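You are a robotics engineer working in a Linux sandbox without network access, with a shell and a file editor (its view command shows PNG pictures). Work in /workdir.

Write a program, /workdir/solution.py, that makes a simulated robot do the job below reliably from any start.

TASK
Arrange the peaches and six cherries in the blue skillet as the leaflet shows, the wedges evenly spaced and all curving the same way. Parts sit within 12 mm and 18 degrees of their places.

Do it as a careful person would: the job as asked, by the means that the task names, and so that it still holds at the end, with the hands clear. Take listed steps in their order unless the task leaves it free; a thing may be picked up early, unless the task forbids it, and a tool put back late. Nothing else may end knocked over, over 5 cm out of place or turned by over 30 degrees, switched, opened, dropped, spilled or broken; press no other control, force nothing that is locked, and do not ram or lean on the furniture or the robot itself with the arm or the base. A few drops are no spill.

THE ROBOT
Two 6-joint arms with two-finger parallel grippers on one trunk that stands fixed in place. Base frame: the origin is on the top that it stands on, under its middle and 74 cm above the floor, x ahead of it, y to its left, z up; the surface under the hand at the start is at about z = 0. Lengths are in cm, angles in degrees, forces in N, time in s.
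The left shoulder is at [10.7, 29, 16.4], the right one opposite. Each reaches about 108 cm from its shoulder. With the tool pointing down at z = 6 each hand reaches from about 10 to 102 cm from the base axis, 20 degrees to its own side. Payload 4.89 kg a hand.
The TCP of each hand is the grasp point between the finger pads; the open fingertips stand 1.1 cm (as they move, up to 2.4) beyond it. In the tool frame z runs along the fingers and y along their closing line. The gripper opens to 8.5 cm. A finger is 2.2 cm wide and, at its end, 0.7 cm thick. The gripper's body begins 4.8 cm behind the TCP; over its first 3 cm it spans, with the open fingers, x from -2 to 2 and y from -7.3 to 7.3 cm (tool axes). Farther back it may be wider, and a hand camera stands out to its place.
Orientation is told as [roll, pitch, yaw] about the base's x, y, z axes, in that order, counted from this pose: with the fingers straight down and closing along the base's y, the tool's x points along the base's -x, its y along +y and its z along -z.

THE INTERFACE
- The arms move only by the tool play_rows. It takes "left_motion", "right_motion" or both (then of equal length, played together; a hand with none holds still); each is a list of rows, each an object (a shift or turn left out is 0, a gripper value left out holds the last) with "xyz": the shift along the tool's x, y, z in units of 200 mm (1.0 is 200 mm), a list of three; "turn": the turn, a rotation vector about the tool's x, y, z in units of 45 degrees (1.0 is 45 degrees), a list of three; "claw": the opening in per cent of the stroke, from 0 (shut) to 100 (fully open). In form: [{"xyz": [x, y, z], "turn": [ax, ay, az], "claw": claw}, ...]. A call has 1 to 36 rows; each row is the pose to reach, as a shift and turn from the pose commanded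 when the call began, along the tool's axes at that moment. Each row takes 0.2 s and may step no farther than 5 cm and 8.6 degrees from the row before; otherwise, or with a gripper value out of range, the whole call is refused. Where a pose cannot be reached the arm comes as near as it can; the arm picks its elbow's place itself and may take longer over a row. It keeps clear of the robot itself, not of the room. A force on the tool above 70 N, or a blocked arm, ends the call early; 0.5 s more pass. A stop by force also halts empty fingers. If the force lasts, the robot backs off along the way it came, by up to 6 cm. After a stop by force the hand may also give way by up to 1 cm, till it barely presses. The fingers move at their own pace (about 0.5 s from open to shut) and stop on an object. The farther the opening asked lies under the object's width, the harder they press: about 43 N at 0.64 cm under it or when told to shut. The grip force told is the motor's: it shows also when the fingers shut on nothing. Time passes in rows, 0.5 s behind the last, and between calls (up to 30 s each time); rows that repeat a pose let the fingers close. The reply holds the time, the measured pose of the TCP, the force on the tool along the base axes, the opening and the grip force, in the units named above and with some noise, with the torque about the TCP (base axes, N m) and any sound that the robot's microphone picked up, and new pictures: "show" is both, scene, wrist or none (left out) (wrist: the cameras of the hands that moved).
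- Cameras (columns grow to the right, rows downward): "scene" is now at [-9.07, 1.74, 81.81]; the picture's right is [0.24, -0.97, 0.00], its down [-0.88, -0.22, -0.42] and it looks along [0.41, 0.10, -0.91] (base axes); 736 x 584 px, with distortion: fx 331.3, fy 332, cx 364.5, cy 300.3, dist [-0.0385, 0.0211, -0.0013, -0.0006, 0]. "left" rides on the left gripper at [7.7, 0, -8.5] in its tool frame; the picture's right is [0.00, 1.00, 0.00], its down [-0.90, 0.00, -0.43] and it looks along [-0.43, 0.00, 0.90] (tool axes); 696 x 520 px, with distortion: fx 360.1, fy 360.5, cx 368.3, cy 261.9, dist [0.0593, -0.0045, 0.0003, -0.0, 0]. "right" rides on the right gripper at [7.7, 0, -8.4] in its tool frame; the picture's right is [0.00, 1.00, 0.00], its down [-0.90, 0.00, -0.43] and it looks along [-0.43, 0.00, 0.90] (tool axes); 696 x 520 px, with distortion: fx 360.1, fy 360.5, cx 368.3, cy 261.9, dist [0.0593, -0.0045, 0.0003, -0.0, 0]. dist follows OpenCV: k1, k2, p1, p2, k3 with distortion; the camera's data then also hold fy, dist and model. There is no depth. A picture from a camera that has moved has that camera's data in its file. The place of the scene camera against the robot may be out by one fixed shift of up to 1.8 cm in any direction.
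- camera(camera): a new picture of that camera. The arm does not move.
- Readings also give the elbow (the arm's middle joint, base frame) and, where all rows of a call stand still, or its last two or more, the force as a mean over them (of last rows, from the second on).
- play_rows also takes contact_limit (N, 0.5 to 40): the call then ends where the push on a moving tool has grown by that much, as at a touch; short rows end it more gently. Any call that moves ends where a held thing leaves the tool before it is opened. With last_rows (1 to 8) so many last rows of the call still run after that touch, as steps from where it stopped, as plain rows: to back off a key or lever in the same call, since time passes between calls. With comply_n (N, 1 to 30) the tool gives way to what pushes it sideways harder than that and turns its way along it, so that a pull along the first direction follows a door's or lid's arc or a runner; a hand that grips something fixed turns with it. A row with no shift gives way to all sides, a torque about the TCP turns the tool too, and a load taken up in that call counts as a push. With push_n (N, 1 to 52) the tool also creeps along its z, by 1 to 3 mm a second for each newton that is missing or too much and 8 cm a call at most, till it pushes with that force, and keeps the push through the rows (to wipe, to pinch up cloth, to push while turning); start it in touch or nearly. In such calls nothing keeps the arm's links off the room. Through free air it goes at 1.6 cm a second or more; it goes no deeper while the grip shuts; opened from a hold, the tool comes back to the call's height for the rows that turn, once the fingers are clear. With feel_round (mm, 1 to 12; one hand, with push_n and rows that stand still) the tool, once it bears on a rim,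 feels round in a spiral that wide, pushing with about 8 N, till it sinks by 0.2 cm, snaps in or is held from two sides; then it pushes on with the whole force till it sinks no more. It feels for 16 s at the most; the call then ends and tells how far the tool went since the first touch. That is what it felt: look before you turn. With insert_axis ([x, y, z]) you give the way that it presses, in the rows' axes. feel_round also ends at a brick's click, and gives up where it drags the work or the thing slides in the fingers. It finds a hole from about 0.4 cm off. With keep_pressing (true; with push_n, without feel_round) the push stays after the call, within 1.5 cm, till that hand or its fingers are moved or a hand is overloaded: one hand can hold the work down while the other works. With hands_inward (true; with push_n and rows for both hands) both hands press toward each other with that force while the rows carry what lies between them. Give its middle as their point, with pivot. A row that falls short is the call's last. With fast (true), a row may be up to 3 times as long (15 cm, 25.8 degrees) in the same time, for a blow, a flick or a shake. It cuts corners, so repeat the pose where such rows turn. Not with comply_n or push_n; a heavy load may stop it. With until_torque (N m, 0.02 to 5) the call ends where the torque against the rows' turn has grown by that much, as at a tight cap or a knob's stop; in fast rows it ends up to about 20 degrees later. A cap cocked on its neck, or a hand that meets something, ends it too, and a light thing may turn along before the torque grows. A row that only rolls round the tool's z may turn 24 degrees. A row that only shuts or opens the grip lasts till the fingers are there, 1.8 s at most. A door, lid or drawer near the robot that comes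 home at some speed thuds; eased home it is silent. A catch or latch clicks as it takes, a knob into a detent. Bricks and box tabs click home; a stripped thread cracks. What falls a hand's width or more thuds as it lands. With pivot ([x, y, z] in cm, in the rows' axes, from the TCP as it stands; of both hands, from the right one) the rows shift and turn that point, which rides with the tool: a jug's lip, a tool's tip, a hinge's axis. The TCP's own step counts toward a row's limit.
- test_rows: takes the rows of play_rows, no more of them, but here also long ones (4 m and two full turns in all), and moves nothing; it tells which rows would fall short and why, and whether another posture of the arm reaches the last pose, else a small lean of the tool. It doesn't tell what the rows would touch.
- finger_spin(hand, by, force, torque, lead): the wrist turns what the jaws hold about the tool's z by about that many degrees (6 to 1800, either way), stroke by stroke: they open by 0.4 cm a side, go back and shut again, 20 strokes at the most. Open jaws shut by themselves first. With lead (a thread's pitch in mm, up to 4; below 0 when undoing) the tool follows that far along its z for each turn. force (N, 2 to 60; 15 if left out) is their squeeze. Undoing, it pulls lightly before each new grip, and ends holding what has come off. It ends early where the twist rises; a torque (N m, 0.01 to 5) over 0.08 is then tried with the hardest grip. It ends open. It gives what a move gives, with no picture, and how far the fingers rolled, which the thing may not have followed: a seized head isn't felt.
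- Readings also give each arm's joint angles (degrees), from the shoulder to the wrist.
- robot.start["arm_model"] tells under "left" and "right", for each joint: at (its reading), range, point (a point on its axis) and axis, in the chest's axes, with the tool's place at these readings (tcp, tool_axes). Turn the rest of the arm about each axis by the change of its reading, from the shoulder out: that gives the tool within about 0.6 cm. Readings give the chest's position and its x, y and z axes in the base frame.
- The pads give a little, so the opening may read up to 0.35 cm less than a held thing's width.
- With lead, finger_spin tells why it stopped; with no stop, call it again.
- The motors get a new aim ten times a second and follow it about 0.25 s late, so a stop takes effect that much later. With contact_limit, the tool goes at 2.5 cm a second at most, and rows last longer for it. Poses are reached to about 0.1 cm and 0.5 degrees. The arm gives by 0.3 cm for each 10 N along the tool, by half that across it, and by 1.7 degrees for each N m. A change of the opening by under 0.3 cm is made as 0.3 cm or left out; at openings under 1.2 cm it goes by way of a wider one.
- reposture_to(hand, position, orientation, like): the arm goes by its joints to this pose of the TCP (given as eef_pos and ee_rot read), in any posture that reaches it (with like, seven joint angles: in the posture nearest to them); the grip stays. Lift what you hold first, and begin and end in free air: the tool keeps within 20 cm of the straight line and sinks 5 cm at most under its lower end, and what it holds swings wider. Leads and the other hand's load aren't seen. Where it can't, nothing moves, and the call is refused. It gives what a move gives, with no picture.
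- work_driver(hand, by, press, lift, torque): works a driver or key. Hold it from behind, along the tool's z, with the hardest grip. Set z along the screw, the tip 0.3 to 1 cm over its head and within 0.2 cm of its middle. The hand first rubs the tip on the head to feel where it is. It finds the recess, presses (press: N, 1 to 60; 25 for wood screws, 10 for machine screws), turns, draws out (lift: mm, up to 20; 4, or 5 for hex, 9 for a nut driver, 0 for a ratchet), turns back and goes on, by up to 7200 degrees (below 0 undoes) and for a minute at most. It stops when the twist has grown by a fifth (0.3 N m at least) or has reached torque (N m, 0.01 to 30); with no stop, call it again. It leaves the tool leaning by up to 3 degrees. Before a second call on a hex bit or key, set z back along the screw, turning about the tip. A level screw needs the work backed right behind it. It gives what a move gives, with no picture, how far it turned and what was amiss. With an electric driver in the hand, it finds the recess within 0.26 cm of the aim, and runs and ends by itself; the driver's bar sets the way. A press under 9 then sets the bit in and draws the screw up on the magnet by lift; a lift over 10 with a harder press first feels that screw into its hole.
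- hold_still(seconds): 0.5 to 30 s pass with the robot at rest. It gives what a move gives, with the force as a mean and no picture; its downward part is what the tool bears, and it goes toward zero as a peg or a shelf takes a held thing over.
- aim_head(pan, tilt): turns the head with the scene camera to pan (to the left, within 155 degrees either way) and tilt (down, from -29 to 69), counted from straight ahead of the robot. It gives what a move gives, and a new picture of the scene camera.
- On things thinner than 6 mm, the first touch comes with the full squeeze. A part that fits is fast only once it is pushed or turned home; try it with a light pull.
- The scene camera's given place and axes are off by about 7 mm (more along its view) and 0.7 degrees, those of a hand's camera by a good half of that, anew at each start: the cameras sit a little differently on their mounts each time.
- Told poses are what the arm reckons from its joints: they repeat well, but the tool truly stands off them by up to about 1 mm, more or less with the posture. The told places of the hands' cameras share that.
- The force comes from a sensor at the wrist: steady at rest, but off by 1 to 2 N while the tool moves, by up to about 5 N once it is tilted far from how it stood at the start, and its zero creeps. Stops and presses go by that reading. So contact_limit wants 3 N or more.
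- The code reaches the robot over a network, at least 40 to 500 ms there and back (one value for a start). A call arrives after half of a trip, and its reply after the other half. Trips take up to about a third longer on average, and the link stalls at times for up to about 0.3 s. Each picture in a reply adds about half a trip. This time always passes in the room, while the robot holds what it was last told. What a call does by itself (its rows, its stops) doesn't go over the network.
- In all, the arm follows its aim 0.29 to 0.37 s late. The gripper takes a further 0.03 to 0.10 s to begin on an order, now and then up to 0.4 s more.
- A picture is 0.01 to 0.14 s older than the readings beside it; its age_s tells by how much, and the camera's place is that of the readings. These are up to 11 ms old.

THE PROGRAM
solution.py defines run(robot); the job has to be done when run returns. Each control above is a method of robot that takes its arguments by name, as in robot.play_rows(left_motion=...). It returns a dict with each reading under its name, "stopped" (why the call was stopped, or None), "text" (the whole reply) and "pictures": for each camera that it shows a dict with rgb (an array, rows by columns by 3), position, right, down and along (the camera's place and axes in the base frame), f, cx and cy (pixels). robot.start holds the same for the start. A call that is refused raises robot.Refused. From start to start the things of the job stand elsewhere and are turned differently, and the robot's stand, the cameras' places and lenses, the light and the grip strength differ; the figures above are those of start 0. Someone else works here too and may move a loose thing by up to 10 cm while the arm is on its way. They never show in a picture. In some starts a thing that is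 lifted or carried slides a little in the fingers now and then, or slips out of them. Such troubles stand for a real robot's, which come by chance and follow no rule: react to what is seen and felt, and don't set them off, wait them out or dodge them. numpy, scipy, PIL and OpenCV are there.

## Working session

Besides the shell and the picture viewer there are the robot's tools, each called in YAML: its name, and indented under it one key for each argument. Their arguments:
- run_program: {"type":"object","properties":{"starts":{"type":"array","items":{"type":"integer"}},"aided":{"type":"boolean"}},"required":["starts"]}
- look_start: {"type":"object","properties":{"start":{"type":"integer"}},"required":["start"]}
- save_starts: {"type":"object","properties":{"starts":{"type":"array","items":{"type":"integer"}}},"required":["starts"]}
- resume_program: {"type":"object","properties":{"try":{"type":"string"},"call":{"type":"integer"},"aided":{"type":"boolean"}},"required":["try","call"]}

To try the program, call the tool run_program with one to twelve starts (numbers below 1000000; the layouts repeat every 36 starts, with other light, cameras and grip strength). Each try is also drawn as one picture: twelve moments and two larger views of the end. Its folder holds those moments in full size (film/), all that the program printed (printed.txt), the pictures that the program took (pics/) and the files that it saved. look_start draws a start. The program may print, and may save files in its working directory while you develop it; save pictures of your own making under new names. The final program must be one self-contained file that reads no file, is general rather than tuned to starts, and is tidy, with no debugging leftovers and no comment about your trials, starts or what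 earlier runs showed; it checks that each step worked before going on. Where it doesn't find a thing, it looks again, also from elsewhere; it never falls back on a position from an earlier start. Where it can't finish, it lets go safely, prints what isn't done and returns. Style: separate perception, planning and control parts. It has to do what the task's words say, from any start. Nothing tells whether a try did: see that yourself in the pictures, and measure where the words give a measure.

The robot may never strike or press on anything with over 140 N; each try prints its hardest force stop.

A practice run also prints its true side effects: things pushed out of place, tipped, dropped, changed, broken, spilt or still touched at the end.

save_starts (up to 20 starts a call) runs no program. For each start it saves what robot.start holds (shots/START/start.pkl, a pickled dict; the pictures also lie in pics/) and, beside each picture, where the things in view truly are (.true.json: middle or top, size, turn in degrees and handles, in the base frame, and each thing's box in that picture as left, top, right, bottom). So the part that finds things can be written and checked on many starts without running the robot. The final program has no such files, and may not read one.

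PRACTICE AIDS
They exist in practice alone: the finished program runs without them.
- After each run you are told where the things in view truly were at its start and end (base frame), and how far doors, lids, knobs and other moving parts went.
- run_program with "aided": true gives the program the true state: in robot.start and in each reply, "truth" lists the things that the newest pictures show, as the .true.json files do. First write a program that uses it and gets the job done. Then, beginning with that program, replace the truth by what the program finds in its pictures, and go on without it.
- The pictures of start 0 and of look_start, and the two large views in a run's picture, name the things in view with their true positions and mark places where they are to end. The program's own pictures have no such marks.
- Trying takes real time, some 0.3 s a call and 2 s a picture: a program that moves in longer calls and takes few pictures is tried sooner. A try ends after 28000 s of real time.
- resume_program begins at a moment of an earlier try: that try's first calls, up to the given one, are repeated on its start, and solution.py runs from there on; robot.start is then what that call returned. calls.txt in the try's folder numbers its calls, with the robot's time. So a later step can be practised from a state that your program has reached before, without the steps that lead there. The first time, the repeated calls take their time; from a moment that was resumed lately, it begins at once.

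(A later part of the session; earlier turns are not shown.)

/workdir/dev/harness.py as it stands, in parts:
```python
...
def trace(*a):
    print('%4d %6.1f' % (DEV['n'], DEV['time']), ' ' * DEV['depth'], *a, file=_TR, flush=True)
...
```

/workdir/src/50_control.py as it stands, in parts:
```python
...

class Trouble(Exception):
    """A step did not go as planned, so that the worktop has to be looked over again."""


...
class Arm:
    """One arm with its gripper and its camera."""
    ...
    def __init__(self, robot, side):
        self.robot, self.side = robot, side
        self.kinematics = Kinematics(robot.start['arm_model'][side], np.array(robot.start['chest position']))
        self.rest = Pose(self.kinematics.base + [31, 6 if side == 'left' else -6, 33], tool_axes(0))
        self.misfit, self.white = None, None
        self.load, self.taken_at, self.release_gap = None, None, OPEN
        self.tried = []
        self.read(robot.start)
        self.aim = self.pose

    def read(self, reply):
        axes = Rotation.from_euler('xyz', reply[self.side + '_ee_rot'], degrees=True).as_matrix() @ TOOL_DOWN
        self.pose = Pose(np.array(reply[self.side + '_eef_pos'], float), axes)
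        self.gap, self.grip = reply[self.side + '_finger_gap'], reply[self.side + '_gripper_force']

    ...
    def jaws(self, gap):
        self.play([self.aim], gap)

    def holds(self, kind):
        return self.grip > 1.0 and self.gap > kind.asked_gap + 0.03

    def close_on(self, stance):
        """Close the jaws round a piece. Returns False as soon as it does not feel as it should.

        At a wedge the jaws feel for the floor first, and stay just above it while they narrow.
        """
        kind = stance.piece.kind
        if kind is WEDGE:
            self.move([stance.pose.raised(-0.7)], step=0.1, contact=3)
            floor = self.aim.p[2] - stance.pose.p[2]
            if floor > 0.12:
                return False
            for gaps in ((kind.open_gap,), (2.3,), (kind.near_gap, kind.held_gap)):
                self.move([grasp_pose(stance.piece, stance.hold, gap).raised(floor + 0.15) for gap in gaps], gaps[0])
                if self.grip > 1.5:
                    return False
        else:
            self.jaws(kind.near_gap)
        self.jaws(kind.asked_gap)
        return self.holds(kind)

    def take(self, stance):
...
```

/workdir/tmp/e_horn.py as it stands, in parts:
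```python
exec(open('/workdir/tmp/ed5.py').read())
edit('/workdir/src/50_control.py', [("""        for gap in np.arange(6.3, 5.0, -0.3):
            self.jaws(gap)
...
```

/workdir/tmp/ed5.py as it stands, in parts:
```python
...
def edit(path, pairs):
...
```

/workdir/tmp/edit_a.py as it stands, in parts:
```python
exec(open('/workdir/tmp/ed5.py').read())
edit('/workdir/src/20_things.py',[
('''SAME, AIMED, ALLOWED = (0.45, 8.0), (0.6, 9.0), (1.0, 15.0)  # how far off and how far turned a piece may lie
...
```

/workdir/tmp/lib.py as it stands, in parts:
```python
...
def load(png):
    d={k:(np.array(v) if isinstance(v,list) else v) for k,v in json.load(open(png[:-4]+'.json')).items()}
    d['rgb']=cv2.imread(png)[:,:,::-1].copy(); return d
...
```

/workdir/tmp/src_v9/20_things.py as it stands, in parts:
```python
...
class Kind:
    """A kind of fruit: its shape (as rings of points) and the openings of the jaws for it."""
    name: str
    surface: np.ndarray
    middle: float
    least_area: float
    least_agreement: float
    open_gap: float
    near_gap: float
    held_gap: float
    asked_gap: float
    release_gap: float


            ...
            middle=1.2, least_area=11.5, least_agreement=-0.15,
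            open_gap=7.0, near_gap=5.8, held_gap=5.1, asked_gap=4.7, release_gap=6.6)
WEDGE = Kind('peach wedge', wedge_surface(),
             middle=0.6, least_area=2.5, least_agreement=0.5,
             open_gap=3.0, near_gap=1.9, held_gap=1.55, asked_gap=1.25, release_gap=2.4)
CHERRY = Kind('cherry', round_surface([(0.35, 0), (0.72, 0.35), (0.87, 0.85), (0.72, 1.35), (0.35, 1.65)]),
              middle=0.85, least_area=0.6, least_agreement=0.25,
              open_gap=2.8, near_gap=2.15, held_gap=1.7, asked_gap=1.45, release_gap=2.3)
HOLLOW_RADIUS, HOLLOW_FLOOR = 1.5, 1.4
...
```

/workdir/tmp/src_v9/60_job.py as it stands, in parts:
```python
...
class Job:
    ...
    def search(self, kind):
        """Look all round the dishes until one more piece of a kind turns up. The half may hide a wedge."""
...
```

```bash
cd /workdir; for r in 007_start0 007_start3 008_start4 009_start0 009_start13 010_start0 010_start13 010_start15; do echo "== $r"; cut -c1-170 runs/$r/printed.txt | grep -v "^l None\|^r None" | head -22; done | cut -c1-190; echo; grep -o "g[0-9.]* .*grip [0-9.]*" runs/007_start4/printed.txt | awk '$NF>0.6{print $1,$(NF-2),$NF}' | tr '\n' ';'
```

```text
== 007_start0
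RES -25 0.05 1.7 closed (1.72, 0.1, 0.6, np.float64(0.01)) lifted (1.72, 0.1)
RES -25 0.05 1.6 closed (1.65, 0.2, 0.8, np.float64(0.05)) lifted (1.65, 0.1)
RES -25 0.05 1.5 closed (1.49, 0.2, 0.4, np.float64(0.05)) lifted (1.49, 0.1)
RES -25 0.05 1.4 closed (1.58, 6.9, 1.6, np.float64(0.02)) lifted (1.58, 6.7)
RES -25 0.05 1.3 closed (1.52, 8.4, 4.6, np.float64(0.08)) lifted (1.52, 8.3)
RES -25 0.05 1.2 closed (1.45, 10.7, 3.8, np.float64(0.06)) lifted (1.45, 11.4)
RES -25 0.05 1.1 closed (1.32, 10.7, 5.0, np.float64(0.03)) lifted (1.32, 10.9)
RES -30 0.05 1.5 closed (1.55, 2.6, 3.8, np.float64(0.04)) lifted (1.52, 2.3)
RES -30 0.05 1.35 closed (1.49, 7.2, 3.1, np.float64(0.07)) lifted (1.49, 7.4)
RES -30 0.05 1.2 closed (1.45, 10.8, 3.3, np.float64(0.11)) lifted (1.45, 10.1)
END [35.4, 42.4, 1.1] -12.0 ['peach wedge', [35.4, 42.3, 1.1], [6.2, 2.6, 2.1], -13.0, 25]
END [34.2, 37.0, 1.1] -8.0 ['peach wedge', [34.3, 36.8, 1.1], [6.2, 2.6, 2.1], -9.0, 25]
END [33.1, 31.6, 1.1] -18.0 ['peach wedge', [33.1, 31.7, 1.1], [6.2, 2.6, 2.1], -18.0, 19]
END [31.9, 26.2, 1.1] -9.0 ['peach wedge', [32.0, 26.2, 1.1], [6.2, 2.6, 2.1], -10.0, 25]
END [30.7, 20.9, 1.1] -11.0 ['peach wedge', [30.7, 20.8, 1.1], [6.2, 2.6, 2.1], -12.0, 24]
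END [44.4, 40.4, 1.1] -18.0 ['peach wedge', [44.4, 40.4, 1.1], [6.2, 2.6, 2.1], -18.0, 22]
END [43.2, 35.0, 1.1] -7.0 ['peach wedge', [43.2, 34.8, 1.1], [6.2, 2.6, 2.1], -8.0, 21]
END [42.1, 29.6, 1.1] -15.0 ['peach wedge', [42.0, 29.4, 1.1], [6.2, 2.6, 2.1], -15.0, 25]
END [40.9, 24.3, 1.1] -15.0 ['peach wedge', [40.8, 24.2, 1.1], [6.2, 2.6, 2.1], -15.0, 25]
END [39.7, 18.9, 1.1] -7.0 ['peach wedge', [39.7, 18.7, 1.1], [6.2, 2.6, 2.1], -7.0, 24]
== 007_start3
RES -25 0.25 1.5 closed (1.55, 1.3, 1.6, np.float64(0.03)) lifted (1.55, 2.0)
RES -25 0.25 1.4 closed (1.48, 1.7, 0.8, np.float64(0.08)) lifted (1.48, 1.3)
RES -25 0.25 1.3 closed (1.51, 6.1, 0.9, np.float64(0.04)) lifted (1.51, 5.9)
RES -25 0.25 1.2 closed (1.15, 0.1, 0.8, np.float64(3.15)) lifted (1.15, 0.1)
RES -25 0.25 1.1 closed (1.04, 0.1, 0.8, np.float64(1.61)) lifted (1.04, 0.2)
RES -30 0.25 1.4 closed (1.44, 0.1, 1.1, np.float64(0.72)) lifted (1.44, 0.0)
RES -30 0.25 1.3 closed (1.37, 0.1, 0.6, np.float64(0.36)) lifted (1.37, 0.2)
RES -30 0.25 1.2 closed (1.3, 2.3, 4.5, np.float64(0.26)) lifted (1.15, 0.2)
RES -30 0.25 1.1 closed (1.44, 9.4, 1.0, np.float64(0.01)) lifted (1.44, 9.7)
RES -30 0.25 1.0 closed (1.48, 11.7, 1.2, np.float64(0.0)) lifted (1.48, 11.8)
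END [31.4, 40.1, 1.1] -13.0 ['peach wedge', [31.4, 39.9, 1.1], [6.2, 2.6, 2.1], -14.0, 25]
END [30.2, 34.7, 1.1] -8.0 ['peach wedge', [30.1, 34.5, 1.1], [6.2, 2.6, 2.1], -8.0, 24]
END [28.9, 29.4, 1.1] -19.0 ['peach wedge', [28.8, 29.2, 1.1], [6.2, 2.6, 2.1], -19.0, 25]
END [27.7, 24.0, 1.1] -9.0 ['peach wedge', [27.7, 24.0, 1.1], [6.2, 2.6, 2.1], -9.0, 25]
END [26.5, 18.6, 1.1] -12.0 ['peach wedge', [26.5, 18.6, 1.1], [6.2, 2.6, 2.1], -12.0, 25]
END [40.4, 38.0, 1.1] -18.0 ['peach wedge', [40.3, 37.9, 1.1], [6.2, 2.6, 2.1], -18.0, 25]
END [39.1, 32.7, 1.1] -7.0 ['peach wedge', [39.1, 32.4, 1.1], [6.2, 2.6, 2.1], -7.0, 25]
END [37.9, 27.3, 1.1] -15.0 ['peach wedge', [37.8, 27.0, 1.1], [6.2, 2.6, 2.1], -15.0, 25]
END [36.7, 21.9, 1.1] -16.0 ['peach wedge', [36.6, 21.7, 1.1], [6.2, 2.6, 2.1], -16.0, 25]
END [35.4, 16.6, 1.1] -7.0 ['peach wedge', [35.4, 16.3, 1.1], [6.2, 2.6, 2.1], -7.0, 25]
== 008_start4
[28.9, -38.3, 3] (0, 0, 0) {'stopped': None, 'text': "right hand would fall short: row 1 (row 1: the arm would meet the robot's body; short by 1.3 cm and 0.0 degrees; no 
[28.9, -38.3, 3] (0, 0, 90) {'stopped': None, 'text': "right hand would fall short: row 1 (row 1: the arm would meet the robot's body; short by 1.2 cm and 5.0 degrees; no
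[28.9, -38.3, 3] (0, 0, -90) {'stopped': None, 'text': "right hand would fall short: row 1 (row 1: the arm would meet the robot's body; short by 1.2 cm and 5.0 degrees; n
[28.9, -38.3, 3] (0, 15, 0) {'stopped': None, 'text': 'every row is in reach', 'every row is in reach': ''} 0.14512395858764648
[23.2, -35.1, 3] (0, 0, 0) {'stopped': None, 'text': "right hand would fall short: row 1 (row 1: the arm would meet the robot's body; short by 6.3 cm and 0.0 degrees; no 
[23.2, -35.1, 3] (0, 25, 0) {'stopped': None, 'text': 'every row is in reach', 'every row is in reach': ''} 0.13702702522277832
[26.5, 19.8, 3.6] (-25, 0, -12) {'stopped': None, 'text': 'every row is in reach', 'every row is in reach': ''} 0.1589508056640625
[31, -46, 3] (0, 0, 0) {'stopped': None, 'text': 'left hand would fall short: row 1 (row 1: the arm would meet the other arm; short by 27.0 cm and 0.0 degrees; no clear p
== 009_start0
RES -25 0.1 1.70:0.0/1 1.64:0.0/1 1.58:0.6/1 1.52:1.8/0 1.52:2.6/1 1.52:2.6/1 1.52:1.1/1 1.52:0.7/1 1.52:1.4/1 1.52:1.2/1 1.52:2.4/1 1.52:0.7/2 1.52:2.5/1 1.52:2.0/1 1.52
RES -25 0.1 1.70:0.0/1 1.64:0.0/1 1.58:1.2/1 1.52:2.8/1 1.52:1.8/1 1.52:1.3/1 1.52:3.1/1 1.52:2.7/1 1.52:2.4/1 1.52:2.2/1 1.52:2.8/1 1.52:2.8/1 1.52:2.1/2 1.52:2.4/1 1.52
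RES -25 0.1 1.70:0.0/0 1.64:0.1/1 1.58:1.7/1 1.58:1.8/1 1.58:1.8/1 1.58:1.0/1 1.58:0.6/1 1.58:0.0/1 1.58:1.0/0 1.58:0.6/0 1.58:1.3/1 1.58:1.7/1 1.58:0.6/1 1.58:2.0/1
RES -25 0.35 1.70:0.1/0 1.64:0.1/1 1.58:0.0/1 1.52:0.1/1 1.46:1.0/0 1.40:1.3/0 1.34:0.0/5! 1.28:0.1/15 1.22:0.3/0
RES -25 0.35 1.70:0.0/1 1.64:0.1/1 1.58:0.0/1 1.52:0.1/1 1.46:1.4/1 1.40:3.3/1 1.40:3.0/1 1.40:1.3/1 1.40:2.7/1 1.40:1.3/1 1.40:1.9/1 1.40:1.3/1 1.40:1.9/2 1.40:1.5/1 1.4
RES -25 0.35 1.70:0.1/1 1.64:0.1/1 1.58:0.1/1 1.52:0.0/1 1.46:1.9/1 1.46:1.1/2 1.46:0.1/1 1.46:0.7/1 1.46:2.0/1 1.46:0.5/1 1.46:0.8/1 1.46:1.1/1 1.46:1.3/1 1.46:1.0/1 1.4
RES -33 0.1 1.70:0.1/1 1.64:0.4/1 1.58:0.7/1 1.52:0.7/1 1.46:1.7/2 1.46:2.1/2 1.46:6.3/4 1.46:1.8/1 1.46:2.1/2 1.46:1.6/1 1.46:1.0/1 1.46:2.5/3 1.46:1.2/2 1.46:1.3/2 1.46
RES -33 0.1 1.70:0.0/0 1.64:0.0/1 1.58:0.1/1 1.52:0.3/1 1.46:1.6/2 1.46:1.4/2 1.46:1.9/2 1.46:1.8/2 1.46:1.2/2 1.46:1.2/1 1.46:1.7/3 1.46:0.9/2 1.46:0.8/1 1.46:1.8/2 1.46
RES -33 0.3 1.70:0.3/1 1.64:0.0/1 1.58:0.1/1 1.52:0.0/1 1.46:0.1/1 1.40:0.6/1 1.34:1.1/2 1.28:2.0/5 1.28:0.2/2 1.28:0.1/1 1.28:0.3/1 1.28:0.4/1 1.28:0.1/1 1.28:0.2/1 1.28
RES -33 0.3 1.70:0.0/0 1.64:0.1/0 1.58:0.0/0 1.52:0.2/1 1.46:0.1/0 1.40:0.3/1 1.34:0.5/1 1.28:0.9/3 1.22:2.3/4 1.22:6.0/8 1.22:0.1/1 1.22:0.0/1 1.22:0.1/1 1.22:0.0/1 1.22
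END [25, 25, 25, 56, 25, 25, 25, 25, 25, 25]
== 009_start13
RES -25 0.1 1.70:0.1/0 1.64:0.0/1 1.58:1.1/0 1.52:2.6/0 1.46:1.9/1 1.40:3.9/0 1.40:3.0/1 1.40:4.8/1 1.40:4.3/1 1.40:3.0/1 1.40:4.6/1 1.40:4.6/1 1.40:3.6/1 1.40:4.5/1 1.40
RES -25 0.1 1.70:0.7/2 1.64:1.5/2 1.58:2.0/2 1.52:2.7/2 1.46:3.6/2 1.46:3.4/2 1.46:5.0/2 1.46:3.6/2 1.46:3.3/2 1.46:3.5/2 1.46:2.8/2 1.46:0.0/1! 1.46:0.1/2 1.46:0.1/1 1.4
RES -25 0.1 1.70:0.6/1 1.64:0.2/1 1.58:1.8/1 1.52:1.8/1 1.46:3.6/1 1.46:3.6/1 1.46:2.9/1 1.46:4.0/1 1.46:3.6/1 1.46:3.7/2 1.46:2.8/1 1.46:4.4/1 1.46:3.0/1 1.46:2.5/1 1.46
RES -25 0.35 1.70:0.1/2 1.64:0.2/2 1.58:0.0/2 1.52:0.0/2 1.46:0.1/2 1.40:1.7/2 1.34:3.6/2 1.34:2.6/2 1.34:2.2/2 1.34:2.4/2 1.34:2.3/2 1.34:1.1/1! 1.34:0.6/1 1.34:2.1/1 1.
RES -25 0.35 1.70:0.1/1 1.64:0.0/0 1.58:0.1/1 1.52:0.2/1 1.46:1.6/1 1.40:1.1/1 1.34:3.6/2 1.34:1.8/1 1.34:3.2/1 1.34:2.7/1 1.34:2.1/1 1.34:3.6/1 1.34:2.5/1 1.34:2.4/1 1.3
RES -25 0.35 1.70:0.0/2 1.64:0.1/1 1.58:0.0/1 1.52:0.0/1 1.46:0.7/1 1.40:1.0/3! 1.34:2.1/2 1.28:3.9/1 1.28:3.6/2 1.28:3.2/1 1.28:3.7/1 1.28:4.1/2 1.28:3.9/1 1.28:2.4/1 1.
RES -33 0.1 1.70:0.0/1 1.64:0.0/1 1.58:0.7/2 1.52:1.2/2 1.46:1.5/2 1.40:2.6/4 1.34:3.8/5 1.34:2.8/3 1.34:2.6/4 1.34:3.3/3 1.34:4.0/2 1.34:2.7/4 1.34:2.6/4 1.34:1.5/3! 1.3
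RES -33 0.1 1.70:0.1/1 1.64:0.7/2 1.58:0.7/2 1.52:1.2/2 1.46:1.7/3 1.40:1.9/3 1.34:4.5/3 1.34:0.8/2! 1.34:0.5/2 1.34:1.1/3 1.34:1.0/2 1.34:1.4/2 1.34:0.3/2 1.34:1.3/2 1.3
RES -33 0.3 1.70:0.0/1 1.64:0.1/1 1.58:0.0/1 1.52:0.1/1 1.46:0.1/1 1.40:1.4/2 1.34:1.0/4 1.28:2.5/5 1.22:1.6/4
RES -33 0.3 1.70:0.2/1 1.64:0.0/1 1.58:0.1/1 1.52:0.1/1 1.46:0.1/2 1.40:1.1/2 1.34:1.0/3 1.28:1.1/3 1.22:2.1/4
END [25, 20, 25, 23, 25, 25, 23, 23, 25, 25]
== 010_start0
RES -25 0.15 0 cycle 1.72:0.0 1.67:0.0 1.62:0.8 1.62:0.0 1.62:0.1 1.62:0.2 1.62:0.1
RES -25 0.15 0.12 cycle 1.72:0.0 1.67:0.1 1.62:0.0 1.57:0.5 1.52:0.9 1.40:0.0 1.40:0.0 1.40:0.1 1.40:0.1
RES -25 0.15 0 cycle 1.72:0.0 1.67:0.0 1.62:0.9 1.62:0.0 1.62:0.0 1.62:0.0 1.62:0.0
RES -25 0.15 0.12 cycle 1.72:0.0 1.67:0.0 1.62:0.1 1.57:0.5 1.52:1.0 1.40:0.1 1.40:0.0 1.40:0.0 1.40:0.1
RES -25 0.15 0 cycle 1.72:0.0 1.67:0.0 1.62:0.2 1.57:0.2 1.52:1.9 1.52:0.0 1.52:0.1 1.52:0.0 1.52:0.0
RES -25 0.15 0.12 cycle 1.72:0.0 1.67:0.1 1.62:0.7 1.57:0.3 1.52:1.1 1.40:4.6 1.40:0.0!
RES -25 0.15 0 cycle 1.72:0.1 1.67:0.0 1.62:0.1 1.57:2.1 1.57:0.1 1.57:1.2 1.57:0.7 1.57:1.4
RES -25 0.15 0.12 cycle 1.72:0.1 1.67:1.1 1.55:1.8 1.55:1.9 1.55:1.7 1.55:1.4
RES -25 0.15 0 cycle 1.72:0.0 1.67:0.1 1.62:0.1 1.57:2.0 1.57:0.6 1.57:1.4 1.57:0.1 1.57:1.9
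RES -25 0.15 0.12 cycle 1.72:0.1 1.67:0.0 1.62:1.0 1.50:2.1 1.50:2.4 1.50:2.5 1.50:0.0!
END [25, 21, 25, 21, 21, 21, 25, 25, 25, 20]
== 010_start13
RES -25 0.15 0.12 cycle 1.72:0.1 1.67:0.0 1.62:0.9 1.50:2.8 1.50:3.3 1.50:2.1 1.50:2.9
RES -25 0.15 0 cycle 1.72:0.1 1.67:0.1 1.62:0.1 1.57:1.2 1.57:0.3 1.57:0.4 1.57:1.7 1.57:1.7
RES -25 0.15 0.12 cycle 1.72:0.1 1.67:0.1 1.62:0.2 1.57:1.1 1.45:2.5 1.45:0.3!
RES -25 0.15 0 cycle 1.72:0.1 1.67:0.0 1.62:0.1 1.57:1.3 1.57:2.1 1.57:0.4 1.57:0.3 1.57:0.4
RES -25 0.15 0.12 cycle 1.72:0.0 1.67:0.0 1.62:0.4 1.57:0.9 1.45:3.5 1.45:3.0 1.45:3.0 1.45:2.8
RES -25 0.15 0 cycle 1.72:0.0 1.67:0.1 1.62:0.0 1.57:1.1 1.57:0.9 1.57:1.7 1.57:0.3 1.57:0.1
RES -25 0.15 0.12 cycle 1.72:0.1 1.67:0.1 1.62:0.6 1.57:2.3 1.45:4.0 1.45:3.0 1.45:3.0 1.45:3.2
RES -25 0.15 0 cycle 1.72:0.0 1.67:0.8 1.67:0.0 1.67:0.2 1.67:0.0 1.67:0.0
RES -25 0.15 0.12 cycle 1.72:0.2 1.67:0.1 1.62:0.0 1.57:1.3 1.45:0.1 1.45:0.4 1.45:0.1 1.45:0.1
RES -25 0.15 0 cycle 1.72:0.1 1.67:0.1 1.62:1.0 1.62:1.2 1.62:1.1 1.62:0.5 1.62:1.5
END [25, 25, 23, 25, 25, 25, 25, 25, 23, 25]
== 010_start15
['peach wedge', [35.1, 52.8, 1.1], [6.2, 2.6, 2.1], -2.0, 25]
RES -25 0.15 0 carry 1.72:0.2 1.67:0.0 1.62:0.0 1.57:0.6 1.52:1.6 1.52:0.1 1.52:0.0 1.52:0.0 1.52:0.1 1.52:0.1 1.52:0.1 1.52:0.4
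['peach wedge', [34.9, 47.3, 1.1], [6.2, 2.6, 2.1], 2.0, 23]
RES -25 0.15 0.06 carry 1.72:0.0 1.67:0.5 1.62:0.2 1.57:0.2 1.52:1.5 1.46:0.9! 1.46:0.0 1.46:0.1 1.46:0.1 1.46:0.1 1.46:0.1 1.46:0.1 1.46:0.1
['peach wedge', [34.7, 41.9, 1.1], [6.2, 2.6, 2.1], -8.0, 25]
RES -25 0.15 0 carry 1.72:0.0 1.67:0.0 1.62:0.1 1.57:1.0 1.57:0.0 1.57:0.0 1.57:0.1 1.57:0.1 1.57:0.0 1.57:0.0 1.57:0.0
['peach wedge', [34.2, 31.2, 1.1], [6.2, 2.6, 2.1], 3.0, 25]
RES -25 0.15 0.06 carry 1.72:0.0 1.67:0.1 1.62:0.2 1.57:0.8 1.51:1.9 1.51:1.8 1.51:0.0 1.51:0.1 1.51:0.0 1.51:0.1 1.51:0.0 1.51:0.0
['peach wedge', [34.2, 30.8, 1.1], [6.2, 2.6, 2.1], 0.0, 25]
RES -25 0.15 0 carry 1.72:0.4 1.67:0.1 1.62:0.5 1.57:1.2 1.57:0.1 1.57:0.0 1.57:0.0 1.57:0.0 1.57:0.0 1.57:0.1 1.57:0.4
['peach wedge', [44.4, 52.5, 2.6], [6.2, 2.6, 2.1], -8.0, 24]
RES -25 0.15 0.06 carry 1.72:0.0 1.67:0.0 1.62:0.0 1.57:0.4 1.52:1.9 1.46:2.3 1.46:2.8 1.46:3.0 1.46:2.5 1.46:2.6 1.46:2.5 1.46:2.9 1.46:2.5
['peach wedge', [44.1, 46.9, 1.1], [6.2, 2.6, 2.1], 3.0, 25]
RES -25 0.15 0 carry 1.72:0.1 1.67:0.3 1.62:0.1 1.57:0.3 1.52:1.1 1.52:0.1 1.52:0.1 1.52:0.1 1.52:0.0 1.52:0.1 1.52:0.2 1.52:0.6
['peach wedge', [43.9, 41.6, 2.7], [6.2, 2.6, 2.1], -5.0, 24]
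RES -25 0.15 0.06 carry 1.72:0.1 1.67:0.3 1.62:0.0 1.57:1.2 1.51:2.4 1.51:2.2 1.51:2.7 1.51:2.8 1.51:3.0 1.51:2.1 1.51:2.4 1.51:2.5
['peach wedge', [43.7, 36.0, 1.1], [6.2, 2.6, 2.1], -5.0, 25]
RES -25 0.15 0 carry 1.72:0.1 1.67:0.1 1.62:0.0 1.57:0.8 1.57:0.0 1.57:0.1 1.57:0.1 1.57:0.0 1.57:0.0 1.57:0.0 1.57:0.1
['peach wedge', [43.5, 30.5, 2.6], [6.2, 2.6, 2.1], 3.0, 24]
RES -25 0.15 0.06 carry 1.72:0.1 1.67:0.0 1.62:0.0 1.57:0.5 1.52:2.4 1.46:2.8 1.46:2.4 1.46:2.8 1.46:2.8 1.46:2.9 1.46:3.0 1.46:2.3 1.46:3.1
END [25, 23, 25, 25, 25, 25, 25, 25, 25, 25]
```

```bash
cd /workdir; grep -h -m3 -A5 "take \[ *cher\|take \[cherry\|take \[.*herr" runs/062_start102/trace.txt | cut -c1-120 | head -14; grep -o "fetch [a-z]* *[a-z]*" runs/062_start102/trace.txt | sort | uniq -c; grep -A12 take_by_horns runs/056_start6/trace.txt | grep "take_by\|gap" | cut -c1-110 | head -30; grep -h "left_finger_gap\|left_gripper_force" -o runs/060_start103/printed.txt | head -1; python3 - <<'EOF'
import re
for r in ('059','060','061'):
    t=open(f'/workdir/runs/{r}_start103/printed.txt').read()
    print(r,re.findall(r"'left_finger_gap': [\d.]+|'left_gripper_force': [\d.]+",t))
EOF
```

```text
1021 1288.6      take [herry[ 27.55 -31.2    0.5 ]/27 s0 t10 c0.0]
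1022 1293.5       . r 8 [ 27.8  -31.02   3.26] gap 2.84 grip 0.0 F [-0.3 -0.8  0. ]  
1023 1294.6       . r 1 [ 27.79 -31.02   3.26] gap 2.12 grip 0.1 F [-0.2 -0.6  0.2]  
1024 1295.9       . r 1 [ 27.79 -31.01   3.26] gap 1.72 grip 7.4 F [-0.2 -0.3  0.2]  
1025 1297.9       . r 5 [ 27.75 -31.01  10.96] gap 1.72 grip 7.7 F [-0.5 -0.7 -0.7]  
1025 1297.9     deliver right [herry[41.83  4.55  0.9 ]/52 s0 t10 c1.7] 2 2
--
1041 1316.4      take [herry[ 26.12 -35.4    0.5 ]/18 s0 t10 c0.0]
1042 1321.2       . r 8 [ 26.39 -35.27   3.28] gap 2.84 grip 0.0 F [-0.3  0.   0.9]  
1043 1322.4       . r 1 [ 26.38 -35.26   3.27] gap 2.12 grip 0.0 F [ 0.1 -0.6  1. ]  
1044 1323.7       . r 1 [ 26.38 -35.26   3.27] gap 1.63 grip 5.6 F [-0.3 -0.1  0.9]  
1045 1325.7       . r 5 [ 26.31 -35.22  10.89] gap 1.63 grip 5.5 F [-0.8 -0.2  0.1]  
1045 1325.7     deliver right [herry[29.79  5.85  0.9 ]/124 s0 t10 c1.5] 2 3
--
     10 fetch left wedge
      1 fetch right  half
      6 fetch right herry
 212  249.8      take_by_horns P[31.1  12.08  2.84]
 213  254.0       . l 9 [31.02 12.28  2.88] gap 7.20 grip 0.1 F [0.9 0.2 0.2]  
 214  255.0       . l 1 [31.01 12.29  2.67] gap 7.20 grip 0.1 F [ 1.1  0.3 -0.1]  
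 215  256.2       . l 1 [31.01 12.29  2.68] gap 6.29 grip 0.1 F [ 1.1  0.2 -0.3]  
 216  257.8       . l 1 [31.01 12.29  2.68] gap 6.01 grip 0.0 F [ 1.3  0.4 -0.2]  
 217  259.4       . l 1 [31.01 12.29  2.68] gap 5.77 grip 2.0 F [1.2 0.3 0.2]  
 218  260.6       . l 1 [31.01 12.29  2.67] gap 5.51 grip 4.2 F [ 1.3  0.2 -0.3]  
 219  262.4       . l 5 [30.94 12.26 10.81] gap 5.51 grip 4.6 F [ 1.3 -0.5 -0.4]  
 221  265.2      . l 9 [37.52 28.77 10.97] gap 5.51 grip 4.5 F [-0.6 -2.  -0.7]  
 222  269.6       . l 9 [37.47 28.84  2.62] gap 5.51 grip 4.2 F [-0.4 -2.2 -0.5]  
 223  270.8       . l 1 [37.46 28.84  2.61] gap 7.23 grip 0.1 F [-0.2 -2.  -0.2]  
 224  272.6       . l 5 [37.47 28.78 10.95] gap 7.23 grip 0.1 F [-0.9 -2.2 -1.1]  
 335  407.0      take_by_horns P[25.3  13.22  2.84]
 336  411.2       . l 9 [25.35 13.23  2.99] gap 7.23 grip 0.0 F [ 1.1 -0.6  0.3]  
 337  412.2       . l 1 [25.35 13.23  2.82] gap 7.23 grip 0.0 F [ 1.4 -0.1  0. ]  
 338  413.8       . l 1 [25.37 13.23  2.94] gap 6.37 grip 1.5 F [ 0.4 -0.3  4.4]  
 339  415.4       . l 1 [25.4  13.27  2.99] gap 6.11 grip 1.6 F [2.9 0.2 5.2]  
 340  417.0       . l 1 [25.43 13.32  3.06] gap 5.80 grip 3.5 F [1.2 2.5 8.5]  
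 341  418.2       . l 1 [25.43 13.29  3.1 ] gap 5.59 grip 5.9 F [1.1 3.3 9.8]  
 342  420.0       . l 5 [25.33 13.23 11.03] gap 5.51 grip 3.7 F [ 1.3  0.1 -0.6]  
 344  423.6      . l 13 [37.46 25.44 10.95] gap 5.51 grip 2.3 F [-0.4  2.4 -1.2]  
 345  428.0       . l 9 [37.47 25.41  2.64] gap 5.49 grip 2.4 F [-0.1  3.2  0.2]  
 346  429.2       . l 1 [37.46 25.41  2.64] gap 7.28 grip 0.0 F [-0.5  3.2 -0.7]  
 347  431.0       . l 5 [37.39 25.43 11.01] gap 7.28 grip 0.0 F [-0.6  2.9 -0.6]  
 476  596.6      take_by_horns P[20.16 10.44  2.44]
 477  601.0       . l 9 [20.13 10.48  3.29] gap 7.23 grip 0.0 F [1.3 0.3 0.1] stopped in row 9 (left hand): th
 478  602.0       . l 1 [20.1  10.45  3.34] gap 7.20 grip 0.1 F [ 1.3  3.1 -0.2]  
 479  603.2       . l 1 [20.18 10.44  3.44] gap 6.29 grip 0.0 F [ 0.9 -0.2  0.3]  
 480  604.2       . l 1 [20.18 10.44  3.44] gap 6.01 grip 0.0 F [ 1.1 -0.5  0.1]  
 481  605.2       . l 1 [20.18 10.44  3.44] gap 5.67 grip 0.0 F [ 1.2 -0.5  0. ]  
left_finger_gap
059 ["'left_finger_gap': 5.24", "'left_gripper_force': 3.8"]
060 ["'left_finger_gap': 7.24", "'left_gripper_force': 0.1"]
061 ["'left_finger_gap': 1.12", "'left_gripper_force': 0.1"]
```

```bash
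cd /workdir; grep -n "def grip" -A16 runs/009_start0/solution.py; grep -n "def run" -A48 runs/009_start0/solution.py | cut -c1-170; grep -n "def grip" -A12 runs/007_start4/solution.py;  grep -n "def run" -A40 runs/007_start4/solution.py | grep -n "grip\|gap" | cut -c1-170; tail -n +60 runs/007_start4/printed.txt | grep "grip [1-9]" | cut -c1-100 | head -20
```

```text
83:def run(robot):
84-    x = robot.start['left_eef_pos'][0]
85-    if abs(x-55.7)<0.1: wedges(robot,[(-25,0.1,1.5)]*3+[(-25,0.35,1.5)]*3+[(-33,0.1,1.5)]*2+[(-33,0.3,1.5)]*2)
86-    else: wedges(robot,[(-25,0.1,3.5)]*3+[(-25,0.35,3.5)]*3+[(-33,0.1,3.5)]*2+[(-33,0.3,3.5)]*2)
```

```bash
cd /workdir; sed -n 14,82p runs/009_start0/solution.py | cut -c1-190
```

```text
class Arm:
    def __init__(self, robot, side):
        self.robot, self.side = robot, side
        self.take(robot.start)
        self.cp, self.cR = self.p.copy(), self.R.copy()
    def take(self, r):
        s = self.side
        self.r = r
        self.p = np.array(r[s+'_eef_pos'], float); self.R = rot_of(r[s+'_ee_rot'])
        self.gap = r[s+'_finger_gap']; self.grip = r[s+'_gripper_force']; self.F = r[s+'_wrist_force']
    def row(self, p, R, gap=None):
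        dp = self.cR.T @ (np.array(p, float) - self.cp)
        rv = Rot.from_matrix(self.cR.T @ R).as_rotvec(degrees=True)
        r = {'xyz': (dp/20).tolist(), 'turn': (rv/45).tolist()}
        if gap is not None: r['claw'] = float(np.clip(gap/8.5*100, 0, 100))
        return r
    def play(self, poses, free=False, tag=None, **kw):
        rows = [self.row(*x) for x in poses]
        r = self.robot.play_rows(**{self.side+'_motion': rows}, **kw)
        self.take(r)
        p, R = poses[-1][:2]
        if r['stopped'] and 'held thing left the tool' not in r['stopped'][-30:]:
            self.cp, self.cR = self.p.copy(), self.R.copy()
        else:
            self.cp, self.cR = np.array(p, float), R
            if free:
                self.cp += 0.5*(self.p-self.cp)
                self.cR = self.cR @ Rot.from_rotvec(0.5*Rot.from_matrix(self.cR.T@self.R).as_rotvec()).as_matrix()
        if tag or r['stopped']:
            print(self.side[0], tag, 'err', np.round(self.p-p,2), 'gap', self.gap, 'grip', self.grip, 'F', self.F, (r['stopped'] or '')[:90])
        return r
    def move(self, p, rpy=(0,0,0), gap=None, step=4.0, hold=1, **kw):
        R = rot_of(rpy); p = np.array(p, float)
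        rv = Rot.from_matrix(self.cR.T @ R).as_rotvec(degrees=True)
        n = max(1, math.ceil(np.linalg.norm(p-self.cp)/step), math.ceil(np.linalg.norm(rv)/8))
        poses = [(self.cp+(p-self.cp)*k/n, self.cR@Rot.from_rotvec(rv*k/n, degrees=True).as_matrix(), gap) for k in range(1,n+1)]
        return self.play(poses+[poses[-1]]*hold, **kw)
    def shot(self, tag):
        r = self.robot.camera(camera=self.side)
        LOG.append((tag, self.side, r))
        return r
def dump():
    pickle.dump(LOG, open('log.pkl', 'wb'))
def wedges(robot, cases):
    L = Arm(robot,'left')
    T = robot.start['truth']
    L.move(L.p+[0,0,8],free=True); L.move([36,28,20],free=True)
    W = [t for t in T if t['name']=='peach wedge']
    for t, (phi,h,top) in zip(W, cases):
        c = np.array(t['centre']); y = t['yaw']
        rpy=(phi,0,y); R=rot_of(rpy); ey=np.array([-math.sin(math.radians(y)),math.cos(math.radians(y)),0])
        def tcp(g):
            mid = np.array([c[0],c[1],0])+ey*0.4
            mid[2] = 0.5+h+(g/2+0.7)*abs(math.sin(math.radians(phi)))
            return mid - R[:,2]*tip(g)
        L.move(tcp(3.2)+[0,0,3],rpy,gap=3.2,free=True)
        L.move(tcp(3.2),rpy,step=1)
        p=tcp(1.6)
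        L.play([(tcp(3.2),R,2.2),(tcp(2.2),R,2.2),(p,R,2.2),(p,R,2.2)])
        out=[]; g=1.7; n=0
        while n<12 and g>1.2:
            r=L.play([(p,R,g+0.36),(p,R,g)])
            out.append('%.2f:%.1f/%.0f%s'%(g,L.grip,L.F[2],'!' if r['stopped'] else ''))
            if n==0 and L.grip<top: g-=0.06
            else: n+=1
        L.play([(p,R,2.2),(tcp(2.8),R,2.8),(tcp(2.8)+[0,0,1],R),(tcp(2.8)+[0,0,4],R)])
        print('RES',phi,h,' '.join(out))
    L.move([36,28,20]); r=L.shot('end')
    print('END',[near(r,np.array(t['centre']))[-1] for t in W])
```

```bash
cd /workdir; cp solution.py tmp/solution_v9.py; grep -n "asked_gap" src/*.py | cut -c1-150; cat > tmp/e_soft.py <<'EOF'
exec(open('/workdir/tmp/ed5.py').read())
edit('/workdir/src/20_things.py', [
("""    held_gap: float
    asked_gap: float
""", """    held_gap: float
    first_gap: float
    least_gap: float
"""),
("held_gap=5.1, asked_gap=4.7,", "held_gap=5.1, first_gap=5.3, least_gap=4.7,"),
("held_gap=1.55, asked_gap=1.25,", "held_gap=1.55, first_gap=1.42, least_gap=1.25,"),
("held_gap=1.7, asked_gap=1.45,", "held_gap=1.7, first_gap=1.6, least_gap=1.45,"),
])
edit('/workdir/src/50_control.py', [
("""class Trouble(Exception):""", """GRIP, LEAST_GRIP = 6.5, 4.0  # enough to carry fruit, too little to dent it
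STIFFEST = 38.0  # how fast the grip may grow as the jaws close, in N per cm


class Trouble(Exception):"""),
("""        self.tried = []
""", """        self.tried, self.suited_gaps = [], {}
"""),
("""self.gap > kind.asked_gap + 0.03
""", """self.gap > kind.least_gap + 0.03

    def squeeze(self, kind):
        \"\"\"Grip a piece softly, beginning with the opening that suited its kind so far. Returns whether it is held.

        The jaws cannot make small steps, so they get to a slightly narrower opening by way of a wider one.
        \"\"\"
        suited = self.suited_gaps.setdefault(kind, [kind.first_gap])
        gap = float(np.median(suited))
        while True:
            self.jaws(gap)
            better = max(gap - (GRIP - self.grip) / STIFFEST, kind.least_gap)
            if self.grip >= LEAST_GRIP or gap - better < 0.04:
                break
            self.jaws(gap + 0.35)
            gap = better
        if self.holds(kind):
            suited.append(min(better, kind.near_gap - 0.35))
        return self.holds(kind)
"""),
("""        self.jaws(kind.asked_gap)
        return self.holds(kind)
""", """        return self.squeeze(kind)
"""),
])
EOF
python3 tmp/e_soft.py; grep -n "asked_gap" src/*.py; cat src/*.py > solution.py; awk 'length>120' solution.py; python3 -m pyflakes solution.py; cat > tmp/t_soft.py <<'EOF'
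import sys; sys.path.insert(0,'/workdir')
import solution as S, numpy as np, pickle, json
rng=np.random.default_rng(0)
start=pickle.load(open('/workdir/shots/115/start.pkl','rb'))
class Robot:
    class Refused(Exception): pass
    def __init__(s): s.start=start; s.w=0; s.k=30; s.last=None; s.calls=0; s.peak=0
    def play_rows(s,**kw):
        rows=kw['left_motion']; json.dumps(rows); a=rows[-1]['claw']*8.5/100; assert 0<=rows[-1]['claw']<=100
        assert s.last is None or abs(a-s.last)>=0.3,(a,s.last)
        s.last=a; s.calls+=1
        F=max(0,(s.w-a)*s.k); s.peak=max(s.peak,F)
        r=dict(start); r.update(stopped=None,left_finger_gap=a+F/max(s.k,30),left_gripper_force=abs(F+rng.normal(0,.15))); return r
for kind,w,sd,ks in ((S.WEDGE,1.58,.03,(17,24,32,40,50)),(S.CHERRY,1.73,.04,(17,28,40,50)),(S.HALF,5.5,.02,(8,14,20)),(S.HALF,5.05,.05,(18,40,50)),(S.WEDGE,0,0,(30,))):
    for k in ks:
        r=Robot(); r.k=k; arm=S.Arm(r,'left'); out=[]
        for i in range(10 if kind is S.WEDGE and w else 4):
            r.w=w+rng.normal(0,sd); r.last=kind.near_gap; r.calls=0; r.peak=0
            ok=arm.squeeze(kind); out.append('%.1f%s%s'%(r.peak,'*'*(r.calls//2),'' if ok else '!'))
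        print(kind.name,w,k,' '.join(out))
EOF
python3 tmp/t_soft.py
```

```text
src/20_things.py:40:    asked_gap: float
src/20_things.py:46:            open_gap=7.0, near_gap=5.8, held_gap=5.1, asked_gap=4.7, release_gap=6.6)
src/20_things.py:49:             open_gap=3.0, near_gap=1.9, held_gap=1.55, asked_gap=1.25, release_gap=2.4)
src/20_things.py:52:              open_gap=2.8, near_gap=2.15, held_gap=1.7, asked_gap=1.45, release_gap=2.3)
src/50_control.py:150:        return self.grip > 1.0 and self.gap > kind.asked_gap + 0.03
src/50_control.py:169:        self.jaws(kind.asked_gap)
peach wedge 1.58 17 4.5* 4.9* 4.9 5.1 4.4 5.0 5.3 5.8 5.5 5.3
peach wedge 1.58 24 4.5 5.6* 4.4 5.7 6.4 5.8 6.8 5.4 7.2 6.5
peach wedge 1.58 32 6.5 6.7 5.2 5.0 6.0* 4.5 5.7 7.8 6.4 7.7
peach wedge 1.58 40 7.2 6.3 7.5 8.4 5.3 6.3 6.4 5.8 4.8 7.1
peach wedge 1.58 50 6.9 7.2 6.5 7.6 7.4 4.8 7.9 6.6 8.3 5.6
cherry 1.73 17 3.2* 4.7* 5.7 5.3
cherry 1.73 28 4.5 4.4 4.9 5.8*
cherry 1.73 40 6.6* 6.6 8.6 6.5*
cherry 1.73 50 7.2 6.6 7.9* 5.6
peach half 5.5 8 4.7**** 4.5** 5.3 5.3
peach half 5.5 14 4.3* 4.5* 4.8 5.4
peach half 5.5 20 5.2* 5.1 5.0 6.3
peach half 5.05 18 5.1**** 5.2** 5.1 4.5
peach half 5.05 40 6.2*** 4.1* 9.2 4.9
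peach half 5.05 50 8.1*** 6.8** 12.3 7.1*
peach wedge 0 30 0.0*! 0.0*! 0.0*! 0.0*!
python3.13: No module named pyflakes
```

```bash
cd /workdir; ls runs/063_start112/film | tr '\n' ' '; python3 - <<'EOF'
from PIL import Image, ImageDraw
import glob
W=Image.new('RGB',(3*464,3*347))
for i,s in enumerate([112,113,114,116,117,118,119,120,121]):
    fs=sorted(glob.glob(f'runs/063_start{s}/pics/*.png'),key=lambda f:int(f.split('/')[-1].split('_')[0]))
    im=Image.open(fs[-1]).convert('RGB').resize((464,347)); ImageDraw.Draw(im).text((4,4),str(s),fill='white')
    W.paste(im,((i%3)*464,(i//3)*347))
W.save('tmp/m063.png')
EOF
```

```text
00_0s.png 01_26s.png 02_64s.png 03_90s.png 04_117s.png 05_146s.png 06_205s.png 07_255s.png 08_321s.png 09_400s.png 10_555s.png 11_637s.png 
```

```bash
cd /workdir; cat > tmp/grips3.py <<'EOF'
import glob,re
import numpy as np
rows=[]
for d in sorted(glob.glob('/workdir/runs/0[4-6]*/trace.txt')):
    L=open(d).read().split('\n')
    for i,l in enumerate(L):
        if re.search(r'\d +take \[wedge',l):
            g=[];lost=False
            for x in L[i+1:i+30]:
                if re.search(r'\d +(TROUBLE|THROWN|INJ)',x): lost=True; break
                if re.search(r'\d +(put|take|fetch)',x): break
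                m=re.search(r'gap ([\d.]+) grip ([\d.]+)',x)
                if m and float(m[1])<1.75: g.append((float(m[1]),float(m[2])))
            if len(g)>=3 and not lost: rows.append((g[0][1],min(f for _,f in g),g[0][0],min(w for w,_ in g),d.split('/')[3]))
a=np.array([r[:4] for r in rows]); drop=a[:,0]-a[:,1]
print(len(a),'drop percentiles',np.percentile(drop,[50,90,95,98,99,100]).round(1),'gap0',np.percentile(a[:,2],[0,2,10,50,90,100]))
for r in rows:
    if r[0]-r[1]>2.5: print(r)
EOF
python3 tmp/grips3.py
```

```text
299 drop percentiles [0.2 0.7 0.9 1.  1.2 3.3] gap0 [1.4   1.44  1.498 1.55  1.57  1.6  ]
(9.3, 6.0, 1.51, 1.43, '041_start35')
```

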